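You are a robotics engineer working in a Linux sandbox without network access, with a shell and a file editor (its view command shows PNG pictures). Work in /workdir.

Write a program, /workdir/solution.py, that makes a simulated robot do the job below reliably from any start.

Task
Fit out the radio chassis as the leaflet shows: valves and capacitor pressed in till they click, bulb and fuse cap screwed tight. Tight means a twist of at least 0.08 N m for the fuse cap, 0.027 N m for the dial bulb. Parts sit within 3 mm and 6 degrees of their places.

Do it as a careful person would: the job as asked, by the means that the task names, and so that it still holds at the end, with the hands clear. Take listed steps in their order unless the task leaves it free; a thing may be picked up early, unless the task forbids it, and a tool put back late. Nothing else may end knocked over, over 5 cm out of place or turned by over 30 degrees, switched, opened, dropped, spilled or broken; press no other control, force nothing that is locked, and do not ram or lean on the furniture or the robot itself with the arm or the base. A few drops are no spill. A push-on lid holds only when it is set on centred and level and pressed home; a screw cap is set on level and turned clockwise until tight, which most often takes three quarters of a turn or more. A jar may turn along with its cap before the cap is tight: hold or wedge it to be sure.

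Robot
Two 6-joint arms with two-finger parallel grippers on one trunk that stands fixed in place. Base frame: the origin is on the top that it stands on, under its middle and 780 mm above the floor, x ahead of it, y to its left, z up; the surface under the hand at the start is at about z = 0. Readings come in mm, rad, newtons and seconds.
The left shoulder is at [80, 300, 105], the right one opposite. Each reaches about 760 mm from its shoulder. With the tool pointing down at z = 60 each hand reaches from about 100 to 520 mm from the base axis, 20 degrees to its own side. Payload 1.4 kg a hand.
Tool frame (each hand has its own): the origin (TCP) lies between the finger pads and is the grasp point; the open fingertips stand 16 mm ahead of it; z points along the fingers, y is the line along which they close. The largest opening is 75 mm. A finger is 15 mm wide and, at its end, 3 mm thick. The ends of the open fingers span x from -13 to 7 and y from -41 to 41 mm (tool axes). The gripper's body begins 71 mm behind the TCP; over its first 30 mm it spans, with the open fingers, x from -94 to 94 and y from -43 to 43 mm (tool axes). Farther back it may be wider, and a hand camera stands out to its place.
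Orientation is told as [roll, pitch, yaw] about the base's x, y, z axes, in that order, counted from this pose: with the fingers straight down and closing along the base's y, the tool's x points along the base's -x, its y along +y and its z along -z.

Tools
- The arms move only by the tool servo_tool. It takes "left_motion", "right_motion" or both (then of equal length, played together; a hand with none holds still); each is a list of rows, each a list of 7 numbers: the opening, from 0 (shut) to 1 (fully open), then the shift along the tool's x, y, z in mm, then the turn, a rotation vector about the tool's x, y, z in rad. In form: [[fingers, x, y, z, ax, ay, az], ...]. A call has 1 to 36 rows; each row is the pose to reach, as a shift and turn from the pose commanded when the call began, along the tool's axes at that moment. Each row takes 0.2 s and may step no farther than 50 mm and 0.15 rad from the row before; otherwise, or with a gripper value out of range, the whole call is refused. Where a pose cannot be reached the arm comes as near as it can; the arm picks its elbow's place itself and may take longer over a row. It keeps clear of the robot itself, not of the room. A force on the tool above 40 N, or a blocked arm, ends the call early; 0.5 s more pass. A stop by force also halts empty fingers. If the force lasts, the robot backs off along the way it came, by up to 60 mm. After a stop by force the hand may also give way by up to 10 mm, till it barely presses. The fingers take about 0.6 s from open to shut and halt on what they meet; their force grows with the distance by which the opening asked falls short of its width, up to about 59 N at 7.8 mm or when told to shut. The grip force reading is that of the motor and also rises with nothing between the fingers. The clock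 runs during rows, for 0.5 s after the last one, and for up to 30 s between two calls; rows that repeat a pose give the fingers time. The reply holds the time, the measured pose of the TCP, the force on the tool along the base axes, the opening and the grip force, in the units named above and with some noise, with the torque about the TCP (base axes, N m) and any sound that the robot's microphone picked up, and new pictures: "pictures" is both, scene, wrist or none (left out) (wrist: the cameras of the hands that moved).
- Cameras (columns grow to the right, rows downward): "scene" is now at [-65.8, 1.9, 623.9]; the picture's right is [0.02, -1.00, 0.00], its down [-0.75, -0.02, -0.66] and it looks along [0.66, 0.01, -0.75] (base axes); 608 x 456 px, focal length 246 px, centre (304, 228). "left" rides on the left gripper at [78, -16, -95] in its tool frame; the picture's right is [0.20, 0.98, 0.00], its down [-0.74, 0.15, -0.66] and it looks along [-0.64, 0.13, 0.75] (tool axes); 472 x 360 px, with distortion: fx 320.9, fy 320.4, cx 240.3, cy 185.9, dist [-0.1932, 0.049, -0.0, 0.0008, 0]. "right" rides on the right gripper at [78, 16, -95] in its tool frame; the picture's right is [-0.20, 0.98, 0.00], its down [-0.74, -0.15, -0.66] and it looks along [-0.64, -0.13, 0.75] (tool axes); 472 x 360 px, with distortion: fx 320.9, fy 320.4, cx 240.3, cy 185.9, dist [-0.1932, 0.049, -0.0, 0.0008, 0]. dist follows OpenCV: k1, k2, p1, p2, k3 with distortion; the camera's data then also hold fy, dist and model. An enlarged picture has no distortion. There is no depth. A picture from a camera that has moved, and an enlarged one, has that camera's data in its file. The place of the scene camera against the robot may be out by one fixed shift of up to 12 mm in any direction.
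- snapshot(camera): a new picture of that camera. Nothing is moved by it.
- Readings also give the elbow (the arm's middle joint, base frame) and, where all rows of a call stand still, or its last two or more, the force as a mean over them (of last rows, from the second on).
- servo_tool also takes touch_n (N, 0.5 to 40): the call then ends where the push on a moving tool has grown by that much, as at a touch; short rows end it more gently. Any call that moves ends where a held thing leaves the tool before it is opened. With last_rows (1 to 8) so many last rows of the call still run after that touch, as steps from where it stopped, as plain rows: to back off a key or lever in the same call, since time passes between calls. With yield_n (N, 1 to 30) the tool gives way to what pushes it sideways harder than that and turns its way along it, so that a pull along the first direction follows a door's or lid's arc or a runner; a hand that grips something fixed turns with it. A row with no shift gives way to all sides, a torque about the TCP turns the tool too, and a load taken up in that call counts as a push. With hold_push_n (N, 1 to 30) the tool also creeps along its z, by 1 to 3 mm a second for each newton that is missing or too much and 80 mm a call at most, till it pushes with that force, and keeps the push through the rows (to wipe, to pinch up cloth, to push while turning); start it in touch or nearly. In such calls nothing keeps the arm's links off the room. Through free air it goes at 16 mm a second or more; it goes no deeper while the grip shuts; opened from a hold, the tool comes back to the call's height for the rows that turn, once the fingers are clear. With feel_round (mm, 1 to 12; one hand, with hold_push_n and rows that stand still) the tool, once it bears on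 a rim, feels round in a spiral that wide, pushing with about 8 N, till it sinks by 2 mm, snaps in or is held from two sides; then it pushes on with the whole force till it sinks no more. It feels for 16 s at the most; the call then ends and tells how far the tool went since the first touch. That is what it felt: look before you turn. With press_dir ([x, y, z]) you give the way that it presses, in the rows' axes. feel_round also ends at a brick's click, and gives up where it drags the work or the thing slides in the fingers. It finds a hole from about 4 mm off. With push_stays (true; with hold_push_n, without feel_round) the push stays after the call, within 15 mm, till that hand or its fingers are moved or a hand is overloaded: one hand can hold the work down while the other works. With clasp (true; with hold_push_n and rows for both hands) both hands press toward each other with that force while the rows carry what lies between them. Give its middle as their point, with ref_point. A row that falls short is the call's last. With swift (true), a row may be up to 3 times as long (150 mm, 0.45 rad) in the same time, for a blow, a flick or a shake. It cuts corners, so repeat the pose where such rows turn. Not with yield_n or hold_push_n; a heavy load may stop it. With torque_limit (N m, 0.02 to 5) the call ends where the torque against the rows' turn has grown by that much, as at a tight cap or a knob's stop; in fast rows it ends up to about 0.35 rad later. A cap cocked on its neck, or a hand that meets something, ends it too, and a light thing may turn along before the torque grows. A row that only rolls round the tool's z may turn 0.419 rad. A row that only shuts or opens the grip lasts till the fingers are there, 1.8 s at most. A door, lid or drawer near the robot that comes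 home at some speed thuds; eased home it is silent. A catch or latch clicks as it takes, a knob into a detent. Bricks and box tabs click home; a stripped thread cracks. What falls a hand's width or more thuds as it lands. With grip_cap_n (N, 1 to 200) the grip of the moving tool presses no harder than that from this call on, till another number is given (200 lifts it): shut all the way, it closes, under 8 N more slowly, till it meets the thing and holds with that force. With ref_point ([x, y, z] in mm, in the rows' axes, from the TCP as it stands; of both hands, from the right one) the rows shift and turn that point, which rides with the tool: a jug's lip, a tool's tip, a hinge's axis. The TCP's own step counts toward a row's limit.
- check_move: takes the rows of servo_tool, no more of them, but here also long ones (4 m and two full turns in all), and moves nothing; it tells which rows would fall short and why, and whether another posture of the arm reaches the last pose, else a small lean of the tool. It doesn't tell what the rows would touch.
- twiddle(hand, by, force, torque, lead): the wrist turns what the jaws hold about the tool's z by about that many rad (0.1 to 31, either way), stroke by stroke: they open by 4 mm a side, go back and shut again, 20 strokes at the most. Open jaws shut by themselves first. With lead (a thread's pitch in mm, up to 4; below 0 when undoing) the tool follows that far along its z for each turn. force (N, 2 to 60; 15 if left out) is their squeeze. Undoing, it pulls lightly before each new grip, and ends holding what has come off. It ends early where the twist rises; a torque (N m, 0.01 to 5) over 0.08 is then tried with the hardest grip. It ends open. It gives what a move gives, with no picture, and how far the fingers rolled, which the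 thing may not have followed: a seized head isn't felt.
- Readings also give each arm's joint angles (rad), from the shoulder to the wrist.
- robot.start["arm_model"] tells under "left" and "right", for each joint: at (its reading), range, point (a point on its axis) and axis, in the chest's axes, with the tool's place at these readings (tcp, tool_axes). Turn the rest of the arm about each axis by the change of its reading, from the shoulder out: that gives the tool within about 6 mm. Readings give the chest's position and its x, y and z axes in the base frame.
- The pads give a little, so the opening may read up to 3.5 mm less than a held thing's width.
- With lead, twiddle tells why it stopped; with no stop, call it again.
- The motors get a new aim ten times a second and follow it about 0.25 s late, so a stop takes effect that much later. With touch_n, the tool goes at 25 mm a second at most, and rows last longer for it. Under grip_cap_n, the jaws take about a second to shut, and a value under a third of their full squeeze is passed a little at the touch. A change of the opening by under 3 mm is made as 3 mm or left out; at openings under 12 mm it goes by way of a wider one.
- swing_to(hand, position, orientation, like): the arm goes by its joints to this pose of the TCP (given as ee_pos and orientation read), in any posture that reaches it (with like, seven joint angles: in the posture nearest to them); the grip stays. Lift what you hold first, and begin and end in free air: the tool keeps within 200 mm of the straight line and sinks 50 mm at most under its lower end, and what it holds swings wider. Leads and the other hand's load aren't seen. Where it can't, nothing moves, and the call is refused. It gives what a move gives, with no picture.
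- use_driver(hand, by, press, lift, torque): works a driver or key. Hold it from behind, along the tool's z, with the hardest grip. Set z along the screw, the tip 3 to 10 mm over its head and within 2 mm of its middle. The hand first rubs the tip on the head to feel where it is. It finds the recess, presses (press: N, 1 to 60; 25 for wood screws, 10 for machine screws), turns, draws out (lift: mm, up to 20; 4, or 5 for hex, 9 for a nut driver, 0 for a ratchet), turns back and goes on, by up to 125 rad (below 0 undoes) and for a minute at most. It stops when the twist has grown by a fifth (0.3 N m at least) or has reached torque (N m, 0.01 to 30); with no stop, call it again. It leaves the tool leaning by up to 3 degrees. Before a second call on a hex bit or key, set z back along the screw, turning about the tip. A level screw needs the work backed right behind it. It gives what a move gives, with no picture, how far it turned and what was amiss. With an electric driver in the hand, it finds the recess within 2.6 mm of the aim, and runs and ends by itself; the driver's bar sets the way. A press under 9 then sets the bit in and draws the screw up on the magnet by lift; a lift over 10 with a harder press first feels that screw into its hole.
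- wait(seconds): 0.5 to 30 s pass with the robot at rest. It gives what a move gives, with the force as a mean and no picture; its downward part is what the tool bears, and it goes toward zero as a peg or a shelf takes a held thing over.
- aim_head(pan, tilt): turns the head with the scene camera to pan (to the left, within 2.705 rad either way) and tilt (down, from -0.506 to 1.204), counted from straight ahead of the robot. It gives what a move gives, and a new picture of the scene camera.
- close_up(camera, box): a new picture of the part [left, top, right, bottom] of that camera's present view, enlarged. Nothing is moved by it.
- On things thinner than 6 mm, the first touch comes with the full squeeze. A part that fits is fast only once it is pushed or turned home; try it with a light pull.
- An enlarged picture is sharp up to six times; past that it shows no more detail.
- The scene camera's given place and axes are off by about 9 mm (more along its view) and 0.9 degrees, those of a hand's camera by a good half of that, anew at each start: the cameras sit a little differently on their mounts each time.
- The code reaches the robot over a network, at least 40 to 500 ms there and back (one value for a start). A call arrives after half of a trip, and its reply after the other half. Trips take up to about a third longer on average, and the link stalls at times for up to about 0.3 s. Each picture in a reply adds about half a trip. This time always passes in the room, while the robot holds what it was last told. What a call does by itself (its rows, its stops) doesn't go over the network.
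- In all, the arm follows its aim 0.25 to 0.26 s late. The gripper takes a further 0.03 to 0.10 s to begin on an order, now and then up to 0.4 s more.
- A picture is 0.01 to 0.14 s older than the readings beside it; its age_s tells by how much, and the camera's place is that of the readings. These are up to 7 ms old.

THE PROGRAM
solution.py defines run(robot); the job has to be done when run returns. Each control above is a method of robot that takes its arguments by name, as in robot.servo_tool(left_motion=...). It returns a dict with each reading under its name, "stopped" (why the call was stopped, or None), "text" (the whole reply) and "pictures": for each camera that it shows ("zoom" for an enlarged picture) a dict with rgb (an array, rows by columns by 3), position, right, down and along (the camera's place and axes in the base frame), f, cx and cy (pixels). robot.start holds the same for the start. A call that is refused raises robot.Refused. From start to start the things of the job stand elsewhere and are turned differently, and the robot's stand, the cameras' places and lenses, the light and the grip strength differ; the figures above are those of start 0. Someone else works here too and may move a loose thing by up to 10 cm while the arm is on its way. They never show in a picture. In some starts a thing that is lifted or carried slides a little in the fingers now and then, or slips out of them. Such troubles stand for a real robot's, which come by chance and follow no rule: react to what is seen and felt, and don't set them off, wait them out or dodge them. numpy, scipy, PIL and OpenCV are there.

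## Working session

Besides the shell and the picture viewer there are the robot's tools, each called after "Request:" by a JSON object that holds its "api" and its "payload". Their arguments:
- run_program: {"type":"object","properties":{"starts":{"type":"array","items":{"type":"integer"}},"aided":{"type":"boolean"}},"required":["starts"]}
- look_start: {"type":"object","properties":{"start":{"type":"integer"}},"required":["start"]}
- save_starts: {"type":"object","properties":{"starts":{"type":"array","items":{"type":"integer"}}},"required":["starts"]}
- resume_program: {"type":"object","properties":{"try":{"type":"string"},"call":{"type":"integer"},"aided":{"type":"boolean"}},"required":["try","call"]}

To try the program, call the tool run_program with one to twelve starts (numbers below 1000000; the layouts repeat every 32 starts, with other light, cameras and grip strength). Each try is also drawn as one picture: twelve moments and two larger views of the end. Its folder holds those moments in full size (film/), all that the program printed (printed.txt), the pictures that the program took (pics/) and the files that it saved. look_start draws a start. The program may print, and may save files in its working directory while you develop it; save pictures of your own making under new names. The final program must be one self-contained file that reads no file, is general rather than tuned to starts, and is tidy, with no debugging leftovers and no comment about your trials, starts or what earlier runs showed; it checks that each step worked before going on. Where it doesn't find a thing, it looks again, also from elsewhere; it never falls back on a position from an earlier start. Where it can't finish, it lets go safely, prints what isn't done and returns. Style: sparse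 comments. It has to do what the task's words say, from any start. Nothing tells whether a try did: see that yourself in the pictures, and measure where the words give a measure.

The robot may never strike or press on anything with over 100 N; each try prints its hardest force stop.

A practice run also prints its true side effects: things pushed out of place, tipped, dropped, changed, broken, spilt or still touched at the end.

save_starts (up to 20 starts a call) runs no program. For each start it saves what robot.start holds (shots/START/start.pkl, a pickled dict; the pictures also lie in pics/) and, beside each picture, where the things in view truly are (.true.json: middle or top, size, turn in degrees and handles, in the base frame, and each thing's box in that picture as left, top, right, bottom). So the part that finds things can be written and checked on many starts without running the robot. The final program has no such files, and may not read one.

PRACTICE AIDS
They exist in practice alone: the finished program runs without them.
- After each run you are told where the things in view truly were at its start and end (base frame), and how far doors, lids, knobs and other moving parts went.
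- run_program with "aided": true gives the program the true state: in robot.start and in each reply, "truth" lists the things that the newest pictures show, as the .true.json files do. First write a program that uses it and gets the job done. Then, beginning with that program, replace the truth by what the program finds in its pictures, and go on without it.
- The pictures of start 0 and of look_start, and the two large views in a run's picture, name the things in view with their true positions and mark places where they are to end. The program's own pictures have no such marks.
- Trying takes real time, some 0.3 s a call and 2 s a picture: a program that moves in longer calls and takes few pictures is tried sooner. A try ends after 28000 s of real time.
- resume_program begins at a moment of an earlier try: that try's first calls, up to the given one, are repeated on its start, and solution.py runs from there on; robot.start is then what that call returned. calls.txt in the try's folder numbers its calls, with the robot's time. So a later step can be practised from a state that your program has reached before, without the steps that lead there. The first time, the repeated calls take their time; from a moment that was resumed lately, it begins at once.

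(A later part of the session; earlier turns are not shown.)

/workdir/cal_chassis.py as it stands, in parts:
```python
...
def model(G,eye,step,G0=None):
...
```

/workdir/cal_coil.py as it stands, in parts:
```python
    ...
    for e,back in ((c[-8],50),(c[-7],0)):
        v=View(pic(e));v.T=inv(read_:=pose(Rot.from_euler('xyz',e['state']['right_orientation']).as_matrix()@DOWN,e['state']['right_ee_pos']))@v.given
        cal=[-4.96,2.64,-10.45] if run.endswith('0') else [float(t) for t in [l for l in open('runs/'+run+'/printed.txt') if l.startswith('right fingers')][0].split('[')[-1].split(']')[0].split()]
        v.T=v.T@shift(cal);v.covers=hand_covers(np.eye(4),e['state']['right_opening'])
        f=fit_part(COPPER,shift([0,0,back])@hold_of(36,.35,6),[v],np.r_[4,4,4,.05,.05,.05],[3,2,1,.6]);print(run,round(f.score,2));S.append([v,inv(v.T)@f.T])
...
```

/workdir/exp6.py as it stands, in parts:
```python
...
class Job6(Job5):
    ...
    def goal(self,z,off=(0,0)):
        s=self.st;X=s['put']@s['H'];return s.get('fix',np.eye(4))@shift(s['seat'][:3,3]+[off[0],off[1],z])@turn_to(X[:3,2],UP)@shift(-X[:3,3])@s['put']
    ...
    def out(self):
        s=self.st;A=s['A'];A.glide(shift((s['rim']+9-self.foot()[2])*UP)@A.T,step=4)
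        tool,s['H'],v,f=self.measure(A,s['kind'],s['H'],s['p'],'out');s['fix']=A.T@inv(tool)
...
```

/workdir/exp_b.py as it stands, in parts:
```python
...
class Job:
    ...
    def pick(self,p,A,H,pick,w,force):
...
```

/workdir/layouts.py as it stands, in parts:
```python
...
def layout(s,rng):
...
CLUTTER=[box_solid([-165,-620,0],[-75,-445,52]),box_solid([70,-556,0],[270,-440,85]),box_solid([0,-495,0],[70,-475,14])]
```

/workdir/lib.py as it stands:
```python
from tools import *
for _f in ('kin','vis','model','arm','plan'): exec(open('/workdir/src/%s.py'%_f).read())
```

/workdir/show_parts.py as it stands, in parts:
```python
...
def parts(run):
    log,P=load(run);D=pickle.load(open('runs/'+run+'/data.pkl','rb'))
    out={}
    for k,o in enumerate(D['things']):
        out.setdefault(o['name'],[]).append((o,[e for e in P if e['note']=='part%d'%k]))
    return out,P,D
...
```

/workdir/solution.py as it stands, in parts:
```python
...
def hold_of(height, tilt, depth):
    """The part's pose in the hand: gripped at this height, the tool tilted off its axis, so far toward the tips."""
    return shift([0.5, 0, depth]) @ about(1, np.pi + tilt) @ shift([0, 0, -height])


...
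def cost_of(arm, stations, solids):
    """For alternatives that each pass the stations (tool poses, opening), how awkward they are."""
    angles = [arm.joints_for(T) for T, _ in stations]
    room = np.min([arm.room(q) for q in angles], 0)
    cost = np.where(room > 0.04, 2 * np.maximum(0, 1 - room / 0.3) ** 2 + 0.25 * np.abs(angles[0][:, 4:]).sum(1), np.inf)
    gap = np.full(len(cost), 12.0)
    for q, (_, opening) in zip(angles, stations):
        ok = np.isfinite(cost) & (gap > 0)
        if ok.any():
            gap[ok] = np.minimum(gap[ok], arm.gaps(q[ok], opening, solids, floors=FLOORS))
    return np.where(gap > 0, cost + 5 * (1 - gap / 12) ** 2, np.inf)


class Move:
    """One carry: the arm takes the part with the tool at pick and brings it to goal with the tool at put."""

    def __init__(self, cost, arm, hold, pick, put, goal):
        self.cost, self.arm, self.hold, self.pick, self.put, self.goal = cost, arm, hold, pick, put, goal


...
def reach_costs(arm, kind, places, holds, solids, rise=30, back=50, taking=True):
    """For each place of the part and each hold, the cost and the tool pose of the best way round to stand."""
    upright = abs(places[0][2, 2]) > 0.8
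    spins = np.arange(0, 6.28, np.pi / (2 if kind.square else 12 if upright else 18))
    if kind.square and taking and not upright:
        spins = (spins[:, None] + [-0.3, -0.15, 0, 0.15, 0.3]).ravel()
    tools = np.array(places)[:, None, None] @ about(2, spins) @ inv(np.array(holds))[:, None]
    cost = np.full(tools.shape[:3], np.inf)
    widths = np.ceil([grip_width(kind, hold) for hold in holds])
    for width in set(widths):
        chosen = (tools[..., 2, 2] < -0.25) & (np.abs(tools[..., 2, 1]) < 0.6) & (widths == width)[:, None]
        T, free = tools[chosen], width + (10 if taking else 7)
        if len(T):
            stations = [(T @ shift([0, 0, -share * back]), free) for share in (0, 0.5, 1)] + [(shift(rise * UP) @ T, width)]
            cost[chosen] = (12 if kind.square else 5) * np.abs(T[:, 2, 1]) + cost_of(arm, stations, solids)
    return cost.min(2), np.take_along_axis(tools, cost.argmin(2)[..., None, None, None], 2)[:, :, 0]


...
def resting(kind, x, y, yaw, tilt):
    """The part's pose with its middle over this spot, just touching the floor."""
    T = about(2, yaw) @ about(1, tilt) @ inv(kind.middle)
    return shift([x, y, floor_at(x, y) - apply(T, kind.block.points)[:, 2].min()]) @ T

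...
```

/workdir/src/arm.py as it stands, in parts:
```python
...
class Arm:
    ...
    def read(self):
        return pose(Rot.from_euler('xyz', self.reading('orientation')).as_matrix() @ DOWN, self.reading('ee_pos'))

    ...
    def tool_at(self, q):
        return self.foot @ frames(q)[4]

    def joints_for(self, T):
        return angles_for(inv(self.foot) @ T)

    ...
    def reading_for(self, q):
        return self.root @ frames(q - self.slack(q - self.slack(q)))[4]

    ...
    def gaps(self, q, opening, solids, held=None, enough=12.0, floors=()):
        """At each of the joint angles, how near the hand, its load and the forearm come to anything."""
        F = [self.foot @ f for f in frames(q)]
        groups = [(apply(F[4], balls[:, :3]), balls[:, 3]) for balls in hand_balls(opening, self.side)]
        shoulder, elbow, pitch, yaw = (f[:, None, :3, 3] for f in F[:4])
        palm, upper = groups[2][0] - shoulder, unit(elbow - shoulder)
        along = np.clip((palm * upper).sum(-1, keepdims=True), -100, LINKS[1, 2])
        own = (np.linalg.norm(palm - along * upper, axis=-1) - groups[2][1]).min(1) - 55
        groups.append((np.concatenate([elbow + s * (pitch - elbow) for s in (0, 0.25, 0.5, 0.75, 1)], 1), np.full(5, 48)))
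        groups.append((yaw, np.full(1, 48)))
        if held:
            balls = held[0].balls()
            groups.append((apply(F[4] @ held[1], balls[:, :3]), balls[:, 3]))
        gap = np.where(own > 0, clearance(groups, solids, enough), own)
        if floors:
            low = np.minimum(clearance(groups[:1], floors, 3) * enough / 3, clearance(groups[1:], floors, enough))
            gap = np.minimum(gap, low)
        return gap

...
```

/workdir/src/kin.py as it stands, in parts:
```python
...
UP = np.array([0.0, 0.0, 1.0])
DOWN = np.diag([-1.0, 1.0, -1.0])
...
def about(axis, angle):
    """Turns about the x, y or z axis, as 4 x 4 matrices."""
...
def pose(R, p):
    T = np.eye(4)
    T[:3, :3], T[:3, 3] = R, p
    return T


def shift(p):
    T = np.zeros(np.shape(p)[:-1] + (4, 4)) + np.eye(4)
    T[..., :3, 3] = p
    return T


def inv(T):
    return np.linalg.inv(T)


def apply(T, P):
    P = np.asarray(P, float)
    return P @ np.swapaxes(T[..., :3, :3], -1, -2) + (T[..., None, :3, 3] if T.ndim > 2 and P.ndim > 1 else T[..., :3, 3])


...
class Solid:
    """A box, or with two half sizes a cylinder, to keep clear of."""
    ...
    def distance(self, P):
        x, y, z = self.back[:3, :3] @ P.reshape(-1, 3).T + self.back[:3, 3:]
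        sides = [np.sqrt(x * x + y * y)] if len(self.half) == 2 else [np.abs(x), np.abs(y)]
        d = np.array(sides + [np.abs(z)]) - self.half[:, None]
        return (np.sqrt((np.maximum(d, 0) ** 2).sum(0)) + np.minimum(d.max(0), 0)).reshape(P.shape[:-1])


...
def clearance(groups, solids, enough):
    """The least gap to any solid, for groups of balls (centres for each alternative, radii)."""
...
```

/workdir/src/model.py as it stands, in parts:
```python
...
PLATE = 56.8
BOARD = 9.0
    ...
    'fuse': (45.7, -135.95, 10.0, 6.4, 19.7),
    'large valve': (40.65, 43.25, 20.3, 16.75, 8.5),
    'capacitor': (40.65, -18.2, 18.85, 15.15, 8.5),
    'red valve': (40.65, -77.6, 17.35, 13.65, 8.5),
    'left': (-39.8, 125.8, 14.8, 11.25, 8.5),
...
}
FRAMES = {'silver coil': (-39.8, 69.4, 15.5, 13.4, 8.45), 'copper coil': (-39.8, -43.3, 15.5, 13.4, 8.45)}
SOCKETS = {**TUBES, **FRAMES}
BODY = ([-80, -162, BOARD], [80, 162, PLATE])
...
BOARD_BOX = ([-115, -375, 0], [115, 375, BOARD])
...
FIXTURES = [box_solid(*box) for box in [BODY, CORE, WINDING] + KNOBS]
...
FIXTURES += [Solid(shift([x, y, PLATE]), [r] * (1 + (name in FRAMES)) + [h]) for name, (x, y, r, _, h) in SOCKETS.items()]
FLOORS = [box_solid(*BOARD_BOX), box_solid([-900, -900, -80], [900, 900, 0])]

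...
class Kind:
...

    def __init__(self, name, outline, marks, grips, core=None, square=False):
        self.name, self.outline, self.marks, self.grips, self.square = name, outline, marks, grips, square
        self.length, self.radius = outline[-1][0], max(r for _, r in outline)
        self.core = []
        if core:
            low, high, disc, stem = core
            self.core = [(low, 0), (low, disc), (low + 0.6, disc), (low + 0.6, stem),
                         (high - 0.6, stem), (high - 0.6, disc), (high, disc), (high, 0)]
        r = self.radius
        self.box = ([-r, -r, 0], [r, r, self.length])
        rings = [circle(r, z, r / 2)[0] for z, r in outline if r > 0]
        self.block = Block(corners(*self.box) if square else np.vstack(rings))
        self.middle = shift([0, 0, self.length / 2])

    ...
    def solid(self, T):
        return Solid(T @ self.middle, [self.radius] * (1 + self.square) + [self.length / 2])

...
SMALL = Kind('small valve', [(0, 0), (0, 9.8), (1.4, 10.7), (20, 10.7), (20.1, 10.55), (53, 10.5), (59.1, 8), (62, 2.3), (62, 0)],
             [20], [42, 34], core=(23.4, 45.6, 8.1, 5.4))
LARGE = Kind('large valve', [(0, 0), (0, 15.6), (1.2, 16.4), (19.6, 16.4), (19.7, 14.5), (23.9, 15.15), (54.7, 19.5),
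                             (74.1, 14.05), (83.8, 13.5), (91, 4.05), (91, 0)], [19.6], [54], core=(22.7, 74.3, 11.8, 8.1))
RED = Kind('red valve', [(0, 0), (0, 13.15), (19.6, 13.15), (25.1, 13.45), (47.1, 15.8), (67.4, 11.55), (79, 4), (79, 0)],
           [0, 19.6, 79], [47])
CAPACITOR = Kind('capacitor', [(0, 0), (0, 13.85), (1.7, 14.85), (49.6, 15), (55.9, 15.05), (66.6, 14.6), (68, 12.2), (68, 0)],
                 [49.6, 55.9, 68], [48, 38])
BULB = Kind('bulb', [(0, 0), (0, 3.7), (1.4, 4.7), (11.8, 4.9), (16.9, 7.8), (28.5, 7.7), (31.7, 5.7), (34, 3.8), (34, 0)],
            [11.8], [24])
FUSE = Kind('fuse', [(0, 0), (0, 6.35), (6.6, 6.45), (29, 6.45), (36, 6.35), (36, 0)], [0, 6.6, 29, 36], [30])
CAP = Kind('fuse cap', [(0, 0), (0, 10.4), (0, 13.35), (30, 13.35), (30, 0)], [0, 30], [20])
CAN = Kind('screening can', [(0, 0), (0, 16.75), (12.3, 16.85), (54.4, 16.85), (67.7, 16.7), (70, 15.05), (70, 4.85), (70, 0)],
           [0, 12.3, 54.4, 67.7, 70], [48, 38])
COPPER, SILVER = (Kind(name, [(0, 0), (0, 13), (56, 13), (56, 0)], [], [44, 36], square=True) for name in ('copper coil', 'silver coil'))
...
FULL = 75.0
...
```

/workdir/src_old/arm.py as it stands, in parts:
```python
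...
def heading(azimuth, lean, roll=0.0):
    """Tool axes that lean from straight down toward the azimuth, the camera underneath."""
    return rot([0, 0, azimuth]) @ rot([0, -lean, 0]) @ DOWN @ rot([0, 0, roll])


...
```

```bash
cd /workdir && cp -r src src_v2 && cat > src/plan.py <<'E'


# ---------------------------------------------------------------- planning

class Trouble(Exception):
    pass


class Part:
    def __init__(self, kind, T):
        self.kind, self.T, self.socket = kind, T, None

    @property
    def middle(self):
        return (self.T @ self.kind.middle)[:3, 3]


def route(arm, goal, solids, held=None):
    """Joint angles to pass on the way to the goal."""
    solids = solids + FLOORS
    start, opening = arm.q, max(arm.opening, 0 if held else arm.grip * FULL)
    ends = arm.gaps(np.array([start, goal]), opening, solids, held, 16)
    tips = arm.tool_at(np.array([start, goal]))[:, :3, 3]
    weights, known = np.array([1, 1.5, 1, 0.5, 0.3, 0.2]), {}

    def free(a, b, slope):
        key = (a.tobytes(), b.tobytes(), slope)
        if key not in known:
            q = np.linspace(a, b, int(np.abs((b - a) * [1, 1, 1, 0.7, 0.5, 0.3]).max() / 0.025) + 2)
            away = np.linalg.norm(arm.tool_at(q)[:, None, :3, 3] - tips, axis=-1)
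            need = np.minimum(15, (np.minimum(ends, 4) - 1.5 + slope * away).min(1))
            known[key] = np.all(arm.gaps(q, opening, solids, held, 16) >= need)
        return known[key]

    def raised(q, up, back):
        return np.clip(q + [0, -up - 0.75 * back, back, 0, 0, 0], arm.lo + 0.1, arm.hi - 0.1) if up or back else q

    def length(path):
        return np.linalg.norm(np.diff(path, axis=0) * weights, axis=1).sum()

    lifts = [(0, 0), (0.08, 0), (0.18, 0), (0.3, 0), (0.45, 0), (0.15, 0.25), (0.35, 0.35), (0.6, 0.5), (0.1, -0.25), (0.2, -0.5)]
    for path in sorted(([start, raised(start, *a), raised(goal, *b), goal] for a in lifts for b in lifts), key=length):
        if all(free(path[k], path[k + 1], 0.15) for k in (0, 2, 1)):
            return path[1:]
    rng, trees = np.random.default_rng(0), [[[start]], [[goal]]]
    for k in range(600):
        aim = rng.normal((start, goal)[k % 2], 0.3 / weights ** 0.5) if k % 4 < 2 else rng.uniform(arm.lo, arm.hi)
        tree, other = trees[k % 2], trees[1 - k % 2]
        branch = min(tree, key=lambda b: length([b[-1], aim]))
        q = branch[-1] + (np.clip(aim, arm.lo + 0.1, arm.hi - 0.1) - branch[-1]) * rng.uniform(0.1, 0.6)
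        if free(branch[-1], q, 0.05):
            tree.append(branch + [q])
            back = min(other, key=lambda b: length([b[-1], q]))
            if free(q, back[-1], 0.05):
                return (tree[-1] + back[::-1])[::1 - 2 * (k % 2)][1:]
    raise Trouble('no way for the %s arm' % arm.hand)


def floor_at(x, y):
    on_board = (np.abs(x) < BOARD_BOX[1][0]) & (np.abs(y) < BOARD_BOX[1][1])
    return np.where((np.abs(x) < BODY[1][0]) & (np.abs(y) < BODY[1][1]), PLATE, np.where(on_board, BOARD, 0))


def resting(kind, x, y, yaw, tilt):
    """The part's pose with its middle over this spot, just touching the floor."""
    T = about(2, yaw) @ about(1, tilt) @ inv(kind.middle)
    return shift([x, y, floor_at(x, y) - apply(T, kind.block.points)[:, 2].min()]) @ T


def hold_of(height, tilt, depth):
    """The part's pose in the hand: gripped at this height, the tool tilted off its axis, so far toward the tips."""
    return shift([0, 0, depth]) @ about(1, np.pi + np.radians(tilt)) @ shift([0, 0, -height])


def grip_width(kind, hold):
    return kind.width(apply(inv(hold), [0, 0, 6])[2])


def cost_of(arm, stations, solids):
    """For alternatives that each pass the stations (tool poses, opening), how awkward they are."""
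    angles = [arm.joints_for(T) for T, _ in stations]
    room = np.min([arm.room(q) for q in angles], 0)
    cost = np.where(room > 0.04, 2 * np.maximum(0, 1 - room / 0.3) ** 2 + 0.25 * np.abs(angles[0][:, 4:]).sum(1), np.inf)
    gap = np.full(len(cost), 12.0)
    for q, (_, opening) in zip(angles, stations):
        ok = np.isfinite(cost) & (gap > 0)
        if ok.any():
            gap[ok] = np.minimum(gap[ok], arm.gaps(q[ok], opening, solids, floors=FLOORS))
    return np.where(gap > 0, cost + 5 * (1 - gap / 12) ** 2, np.inf)


def reach_costs(arm, kind, places, holds, solids, rise=30, taking=True):
    """For each place of the part and each hold, the cost and the tool pose of the best way round to stand."""
    upright = abs(places[0][2, 2]) > 0.8
    spins = np.arange(0, 6.28, np.pi / (2 if kind.square else 12 if upright else 18))
    if kind.square and taking and not upright:
        spins = (spins[:, None] + [-0.3, -0.15, 0, 0.15, 0.3]).ravel()
    tools = np.array(places)[:, None, None] @ about(2, spins) @ inv(np.array(holds))[:, None]
    cost = np.full(tools.shape[:3], np.inf)
    widths = np.ceil([grip_width(kind, hold) for hold in holds])
    for width in set(widths):
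        chosen = (tools[..., 2, 2] < -0.2) & (np.abs(tools[..., 2, 1]) < 0.6) & (widths == width)[:, None]
        T, free, back = tools[chosen], width + (10 if taking else 7), 50 if taking else 30
        if len(T):
            stations = [(T @ shift([0, 0, -share * back]), free) for share in (0, 0.5, 1)] + [(shift(rise * UP) @ T, width)]
            cost[chosen] = (12 if kind.square else 5) * np.abs(T[:, 2, 1]) + cost_of(arm, stations, solids)
    return cost.min(2), np.take_along_axis(tools, cost.argmin(2)[..., None, None, None], 2)[:, :, 0]


class Move:
    """One carry: the arm takes the part with the tool at pick and brings it to goal with the tool at put."""

    def __init__(self, cost, arm, hold, pick, put, goal):
        self.cost, self.arm, self.hold, self.pick, self.put, self.goal = cost, arm, hold, pick, put, goal


class Plan:
    """The way of one part to its seat: laid anew, stood up and set in, as far as these are needed."""

    HOP = 2.5

    def __init__(self, arms, part, seat, solids):
        self.arms, self.part, self.kind, self.seat, self.solids = arms, part, part.kind, seat, solids
        self.stages = {}

    def holds(self, tilts, heights, depths):
        """Holds with their drawbacks."""
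        chosen = [(h, t, d) for t in tilts for h in heights for d in depths]
        return (np.array([hold_of(*c) for c in chosen]),
                np.array([0.4 * list(heights).index(h) + 0.15 * (d - 6) + (0.04 * abs(t - 18) if abs(t) < 45 else 0) for h, t, d in chosen]))

    def spots(self, room, count):
        xy = [(x, y) for x in np.arange(-270, -139, 32) for y in np.arange(-330, 331, 33)]
        xy += [(x, s * y) for x in (-70, -25, 20, 65) for y in (225, 275, 325) for s in (1, -1)]
        P = np.array([[x, y, floor_at(x, y) + 10] for x, y in xy], np.float32)
        gap = np.min([solid.distance(P) for solid in self.solids], 0)
        gap = np.minimum(gap, np.abs((np.abs(P[:, :2]) - BOARD_BOX[1][:2]).max(1)) + 18)
        cost = np.linalg.norm(P - self.part.middle, axis=1) / 200 + np.hypot(P[:, 0] + 170, P[:, 1]) / 100 - np.minimum(gap, 110) / 30
        chosen = []
        for k in np.argsort(cost):
            if gap[k] > room and len(chosen) < count and all(np.hypot(*np.subtract(xy[k], c)) > 40 for c in chosen):
                chosen.append(xy[k])
        return chosen

    def stage(self, level):
        """The poses that are so many carries from the seat, and what the rest of the way costs from each."""
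        kind = self.kind
        if level == 0:
            return [self.seat], np.zeros(1)
        if level not in self.stages:
            if level == 1:
                spots = PLATE_SPOTS if kind.length < 40 else self.spots(40, 16)
                poses = [resting(kind, x, y, yaw, 0) for x, y in spots for yaw in ((0, 0.5, 1) if kind.square else (0,))]
                holds, drawbacks = self.holds([10, 20, 30, 40], kind.grips, [6])
            else:
                poses = [resting(kind, x, y, yaw, np.pi / 2) for x, y in self.spots(kind.length / 2 + 25, 6)
                         for yaw in np.arange(0, 6.28, np.pi / 4)]
                holds, drawbacks = self.holds([-48, 55, 62, 70], kind.grips[:1], [np.clip(20 - kind.radius, 9, 13)])
            rest = np.full(len(poses), np.inf if self.seat is not None or level > 1 else 0)
            for arm in self.arms if poses and np.isinf(rest).all() else []:
                onward = self.puts(arm, holds, level - 1)[0].min(0, initial=np.inf) + drawbacks
                ok = np.isfinite(onward)
                if ok.any():
                    rest = np.minimum(rest, (reach_costs(arm, kind, poses, holds[ok], self.solids)[0] + onward[ok]).min(1) + self.HOP)
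            keep = np.flatnonzero(np.isfinite(rest))
            self.stages[level] = [poses[k] for k in keep], rest[keep]
        return self.stages[level]

    def puts(self, arm, holds, level):
        """For each pose of that stage and each hold, the cost from there on and the tool's pose."""
        poses, rest = self.stage(level)
        if not poses:
            return np.zeros((0, len(holds))), None
        cost, tools = reach_costs(arm, self.kind, poses, holds, self.solids, 30 if level else self.kind.rise, False)
        return cost + rest[:, None], tools

    def best_put(self, arm, hold, levels):
        """Where to take the part as it now sits in the hand: the stage, the part's pose and the tool's."""
        for level in levels:
            cost, tools = self.puts(arm, [hold], level)
            if np.isfinite(cost).any():
                return level, self.stage(level)[0][cost.argmin()], tools[cost.argmin(), 0]
        raise Trouble('no place to set the %s down' % self.kind.name)

    def first_move(self):
        kind, best, T = self.kind, None, self.part.T
        tilts = np.r_[-125, -110, -100:-75:10, -70, -62, -55, -48, -40:45:10, 48, 55, 62, 70, 80:105:10, 110, 125]
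        heights = kind.grips + ([kind.length / 2] if abs(T[2, 2]) < 0.8 and kind.width(kind.length / 2) > 2 * kind.radius - 0.5 else [])
        depths = [6] if abs(T[2, 2]) > 0.8 and kind.length > 40 else [6, 9, 11.5, 13]
        holds, drawbacks = self.holds(tilts, heights, depths)
        each = len(heights) * len(depths)
        picks = [[a[0] for a in reach_costs(arm, kind, [T], holds, self.solids)] for arm in self.arms]
        for level, fitting in enumerate([(tilts >= 0) & (tilts <= 40), np.abs(tilts) <= 80, np.abs(tilts) > 45]):
            if (level == 0 and (self.seat is None or T[2, 2] < 0.8)) or (best and best.cost < 5 + 3 * level):
                continue
            for arm, (taking, tools) in zip(self.arms, picks):
                taking = np.where(np.repeat(fitting, each), taking + drawbacks, np.inf)
                order = np.argsort(taking, kind='stable')
                order = [k for k in order if np.isfinite(taking[k])]
                if level:
                    order = [k for i, k in enumerate(order) if sum(j // each == k // each for j in order[:i]) < 3 - level][:14 - 4 * level]
                if order:
                    cost, puts = self.puts(arm, holds[order], level)
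                    cost = cost + taking[order]
                    if np.isfinite(cost).any() and (not best or cost.min() < best.cost):
                        g, k = np.unravel_index(cost.argmin(), cost.shape)
                        best = Move(cost.min(), arm, holds[order[k]], tools[order[k]], puts[g, k], self.stage(level)[0][g])
                        best.level = level
        return best
E
python3 - <<'E'
s=open('/workdir/src/arm.py').read()
s=s.replace("clearance(groups[:1], floors, 3) * enough / 3","(clearance(groups[:1], floors, 2) + 1) * enough / 3")
open('/workdir/src/arm.py','w').write(s)
s=open('/workdir/src/model.py').read()
s=s.replace("core=None, square=False):","core=None, square=False, rise=35):")
s=s.replace("        self.length, self.radius = outline[-1][0], max(r for _, r in outline)","        self.length, self.radius, self.rise = outline[-1][0], max(r for _, r in outline), rise")
s=s.replace("[0, 12.3, 54.4, 67.7, 70], [48, 38])","[0, 12.3, 54.4, 67.7, 70], [48, 38], rise=72)")
s=s.replace("FLOORS = [box_solid","PLATE_SPOTS = [(-55, -138), (-38, -138), (-60, -14), (-60, 41), (-60, -72), (-60, 98), (0, -110)]\nFLOORS = [box_solid")
open('/workdir/src/model.py','w').write(s)
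E
cat > t_plan.py <<'E'
from layouts import *
import time
STEPS=[(BULB,'bulb'),(FUSE,'fuse'),(CAP,'fuse'),(LARGE,'large valve'),(CAPACITOR,'capacitor'),(RED,'red valve'),(SMALL,'left'),(SMALL,'middle'),(SMALL,'right'),(CAN,'left'),(CAN,'middle'),(CAN,'right'),(COPPER,'copper coil'),(SILVER,'silver coil')]
def setq(A,q):
    T=A.reading_for(q);A.reply=dict(A.reply);A.reply[A.hand+'_ee_pos']=T[:3,3];A.reply[A.hand+'_orientation']=Rot.from_matrix(T[:3,:3]@DOWN).as_euler('xyz')
for s in map(int,sys.argv[1:]):
    arms,ps,W=layout(s,np.random.default_rng(s));parts=[Part(k,T) for k,T in ps];out=[];t0=time.time();tr=0
    home={A:A.joints_for(A.stand@pose(heading(A.side*0.35,0.75),[280,A.side*380,320])) for A in arms}
    for A in arms:setq(A,home[A])
    def solids(*skip): return FIXTURES+CLUTTER+[Solid(W@shift([0,0,300]),[55,300])]+[p.kind.solid(p.T) for p in parts if p not in skip]
    for kind,name in STEPS:
        seat=shift([*SOCKETS[name][:2],PLATE+.7+16*(kind is CAP)]);txt=kind.name[:3]+':'
        for hop in range(7):
            c=[p for p in parts if p.kind is kind and not p.socket]
            if not c: break
            ms=[(Plan(arms,p,seat,solids(p)).first_move(),p) for p in c];ms=[x for x in ms if x[0]]
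            if not ms:
                p=c[0];ok=None
                for n in sorted([n for n in parts if n is not p and not n.socket],key=lambda n:np.linalg.norm(n.middle-p.middle))[:4]:
                    if Plan(arms,p,seat,solids(p,n)).first_move():
                        m=Plan(arms,n,None,solids(n)).first_move()
                        if m: ms=[(m,n)];txt+='[%s]'%n.kind.name[:3];break
                if not ms: txt+='FAIL';parts.remove(p);q=Part(kind,seat);q.socket=name;parts.append(q);break
            m,p=min(ms,key=lambda x:x[0].cost);A=m.arm;w=grip_width(p.kind,m.hold)
            txt+='%s%d/%d(%.0f) '%(A.hand[0].upper(),m.level,np.degrees(np.arctan2(-m.hold[0,2],-m.hold[2,2])).round(),m.cost)
            O=arms[1-arms.index(A)];setq(O,home[O]);t=time.time()
            try:
                A.reply[A.hand+'_opening']=w+12;A.grip=(w+12)/75
                route(A,A.joints_for(m.pick@shift([0,0,-50])),solids()+O.solids());setq(A,A.joints_for(shift(30*UP)@m.pick));A.reply[A.hand+'_opening']=w
                route(A,A.joints_for(shift((30 if m.level else p.kind.rise)*UP)@m.put),solids(p)+O.solids(),(p.kind,m.hold));p.T=m.goal;setq(A,A.joints_for(m.put@shift([0,0,-30])));A.reply[A.hand+'_opening']=w+7;A.grip=0
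                if m.level==0:route(A,home[A],solids()+O.solids());setq(A,home[A])
            except Trouble as e: txt+='NOROUTE ';p.T=m.goal;setq(A,home[A])
            tr+=time.time()-t
            if m.level==0:p.socket=name;break
        out.append(txt)
    print(s,'%.0fs/%.0fs'%(time.time()-t0,tr),' '.join(out),flush=True)
E
(./py t_plan.py 0 1 2 3 4 5 6 7 > tmp/p1.txt 2>&1 &  ./py t_plan.py 8 9 10 11 12 13 14 15 > tmp/p2.txt 2>&1; wait); cat tmp/p1.txt tmp/p2.txt
```

```text
0 31s/7s bul:[red]R1/20(0) R2/90(10) R1/70(6) R0/20(1)  fus:R0/20(5)  fus:R0/20(0)  lar:L0/20(0)  cap:R2/125(11) R1/55(5) L0/30(1)  red:R0/20(0)  sma:L2/100(9) R1/-55(7) L0/20(0)  sma:L2/100(9) R1/-55(7) R0/20(0)  sma:L2/90(11) R1/-55(7) R0/20(0)  scr:L0/20(0)  scr:R0/30(1)  scr:L1/62(7) R0/20(0)  cop:R0/20(1)  sil:
1 24s/6s bul:R2/100(12) L1/70(6) R0/20(1)  fus:R2/-80(17) R1/70(10) R0/20(3)  fus:R0/20(1)  lar:L0/30(1)  cap:R2/90(8) L1/-48(4) R0/30(1)  red:R0/20(0)  sma:L1/-55(7) R0/20(0)  sma:L1/-55(7) R0/20(0)  sma:L2/-70(9) L1/-48(4) R0/20(0)  scr:L0/20(0)  scr:R0/20(1)  scr:R0/30(1)  cop:R0/20(1)  sil:L0/20(0) 
2 22s/7s bul: fus:R0/30(4)  fus:R0/20(0)  lar:L0/30(1)  cap:R1/-48(7) R0/30(1)  red:R1/-48(5) R0/20(0)  sma:R1/-48(4) R0/20(0)  sma:L2/90(9) R1/-55(7) R0/20(0)  sma:L2/90(9) R1/-55(7) R0/20(0)  scr:L0/20(0)  scr:R0/20(0)  scr:L1/62(7) R0/20(0)  cop: sil:L0/20(0) 
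3 27s/6s bul:R1/-62(10) R0/20(1)  fus:R0/20(3)  fus:R0/20(0)  lar:L0/20(0)  cap:R2/110(7) L1/-48(4) L0/30(1)  red:R2/100(9) L1/-48(3) R0/20(0)  sma:L2/90(9) R1/-55(7) L0/20(0)  sma:L2/90(10) R1/-48(4) L0/20(0)  sma:L2/-90(12) L2/90(9) R1/-55(7) R0/20(0)  scr:L0/20(0)  scr:R0/30(1)  scr: cop:R0/20(0)  sil:L0/20(1) 
4 26s/9s bul: fus:R0/20(3)  fus: lar:L2/90(10) R1/-55(3) R0/20(0)  cap:R1/-48(4) R0/30(1)  red:R0/20(0)  sma:L1/55(5) L0/20(0)  sma:L2/90(9) R1/-55(7) R0/20(0)  sma:R2/-80(9) R1/-55(7) R0/20(0)  scr:L0/20(0)  scr:R0/20(0)  scr:R0/30(1)  cop:R0/20(1)  sil:L0/20(0) 
5 24s/7s bul:R2/100(13) R1/70(6) R0/20(1)  fus:L2/-100(17) R1/70(11) R0/20(3)  fus:R0/20(0)  lar:L0/20(0)  cap:R2/125(9) L1/-48(4) R0/30(1)  red:R0/20(0)  sma:R1/-55(6) L0/20(0)  sma:L1/-55(7) R0/20(0)  sma:L2/100(9) R1/-55(7) R0/20(0)  scr:L0/20(0)  scr:L0/20(0)  scr:R0/20(0)  cop:R0/20(0)  sil:L0/20(1) 
6 29s/6s bul:R2/110(10) L1/70(6) R0/20(1)  fus:R0/20(3)  fus:R0/20(0)  lar:L0/20(0)  cap:R1/-48(10) L0/30(1)  red:R2/110(9) L1/-48(3) R0/20(0)  sma:L1/-55(7) L0/20(0)  sma:L2/100(10) R1/-55(7) L0/20(0)  sma:L2/-90(17) R2/100(9) R2/100(9) R2/100(9) R2/100(9) R2/100(9) R2/100(9)  scr:L0/20(0)  scr:L0/20(0)  scr:R0/20(0)  cop:R0/20(1)  sil:L1/-48(6) L0/20(1) 
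7 20s/6s bul:R2/100(12) L1/70(5) R0/20(1)  fus:R0/20(3)  fus:R0/20(0)  lar:L0/20(0)  cap:R1/-48(5) L0/30(1)  red:R1/-48(6) R0/20(0)  sma:L1/-48(4) L0/20(0)  sma:L1/-48(4) L0/20(0)  sma:R1/-48(10) R0/20(0)  scr:L0/20(0)  scr:R0/30(1)  scr: cop:R0/10(3)  sil:L2/110(8) R1/-48(4) L0/20(0) 
8 22s/5s bul: fus:R0/20(3)  fus:R0/20(0)  lar:L0/20(0)  cap:R1/62(12) L0/30(1)  red:R0/20(0)  sma:L1/55(6) L0/20(0)  sma:L2/90(9) R1/-55(7) L0/20(0)  sma:L2/-80(9) L1/-55(7) L0/20(0)  scr:L0/20(0)  scr:L0/20(0)  scr:R0/20(0)  cop:R0/20(0)  sil:L0/20(1) 
9 36s/12s bul:R1/-62(7) R0/20(1)  fus:R0/10(3)  fus:R2/-100(9) R1/62(5) R0/20(1)  lar:L0/20(0)  cap:R1/62(8) R0/30(1)  red:R0/20(0)  sma:L2/110(11) R1/-48(4) L0/20(0)  sma:L2/-100(11) L1/-48(4) R0/20(0)  sma:L2/90(11) R1/-55(7) R0/20(0)  scr:L0/20(0)  scr:L0/20(1)  scr:R0/30(1)  cop:R2/-90(10) R1/-48(4) R0/20(0)  sil:L0/20(0) 
10 27s/6s bul:R1/-55(8) R0/20(1)  fus:R0/30(4)  fus: lar:L0/30(1)  cap:R2/-90(8) R1/-48(5) R0/30(1)  red:R2/100(9) L1/-48(3) R0/20(0)  sma:L2/100(9) R1/-55(7) L0/20(0)  sma:L2/-80(9) L1/-55(7) R0/20(0)  sma:R2/110(12) L1/-48(4) R0/20(0)  scr:L0/20(0)  scr:R0/20(1)  scr:R0/30(1)  cop:R0/20(1)  sil:L0/20(0) 
11 24s/7s bul:R1/70(9) R0/20(1)  fus:R0/10(3)  fus:R2/125(9) L1/62(6) R0/20(1)  lar:L0/30(1)  cap:R2/100(8) L1/-48(4) R0/30(1)  red:R0/20(0)  sma:R1/-48(4) R0/20(0)  sma:R2/-70(11) R1/-55(7) R0/20(0)  sma:[sil]L1/20(0) L1/-55(7) R0/20(0)  scr:L0/20(1)  scr:R0/20(0)  scr:L2/110(7) R1/-48(3) R0/20(0)  cop: sil:L0/20(0) 
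12 18s/6s bul:R2/100(10) R1/70(6) R0/20(1)  fus:R0/20(3)  fus:R0/20(1)  lar:L0/20(0)  cap:R1/-48(4) L0/30(1)  red:R0/20(0)  sma:L1/-48(4) L0/20(0)  sma:R1/-48(4) L0/20(0)  sma:L1/-55(7) R0/20(0)  scr:L0/20(1)  scr:R0/30(1)  scr: cop:R2/110(7) L1/-48(4) L0/20(1)  sil:
13 18s/5s bul:L1/-55(9) R0/20(1)  fus:R0/20(3)  fus:R0/20(1)  lar:L0/20(0)  cap:R2/-70(8) R1/-48(4) L0/20(1)  red:R0/20(0)  sma:L2/90(9) R1/-48(5) L0/20(0)  sma:L2/-90(12) L1/-55(7) L0/20(0)  sma: scr:L0/20(0)  scr:R0/30(1)  scr:L0/30(1)  cop:L1/-55(6) L0/20(1)  sil:L1/-48(5) L0/20(1) 
14 27s/6s bul:R1/70(6) R0/20(1)  fus:R0/10(3)  fus:R0/20(0)  lar:L0/30(1)  cap: red:R0/20(0)  sma:L2/90(9) R1/-55(7) L0/20(0)  sma:L2/-80(9) L1/-48(5) R0/20(0)  sma:R2/-100(10) R1/-48(4) R0/20(0)  scr:L0/20(0)  scr:R0/20(0)  scr:R0/30(1)  cop:R0/20(0)  sil:L1/-48(5) L0/20(0) 
15 19s/6s bul:R1/70(7) R0/20(1)  fus:R0/10(3)  fus: lar:L0/30(1)  cap:R1/-48(4) R0/30(1)  red:R0/20(0)  sma:L1/-48(5) R0/20(0)  sma:R1/-48(8) R0/20(0)  sma:L2/100(9) R1/-55(7) R0/20(0)  scr:L0/20(0)  scr:R0/20(0)  scr:R0/30(1)  cop: sil:L0/20(1) 
```

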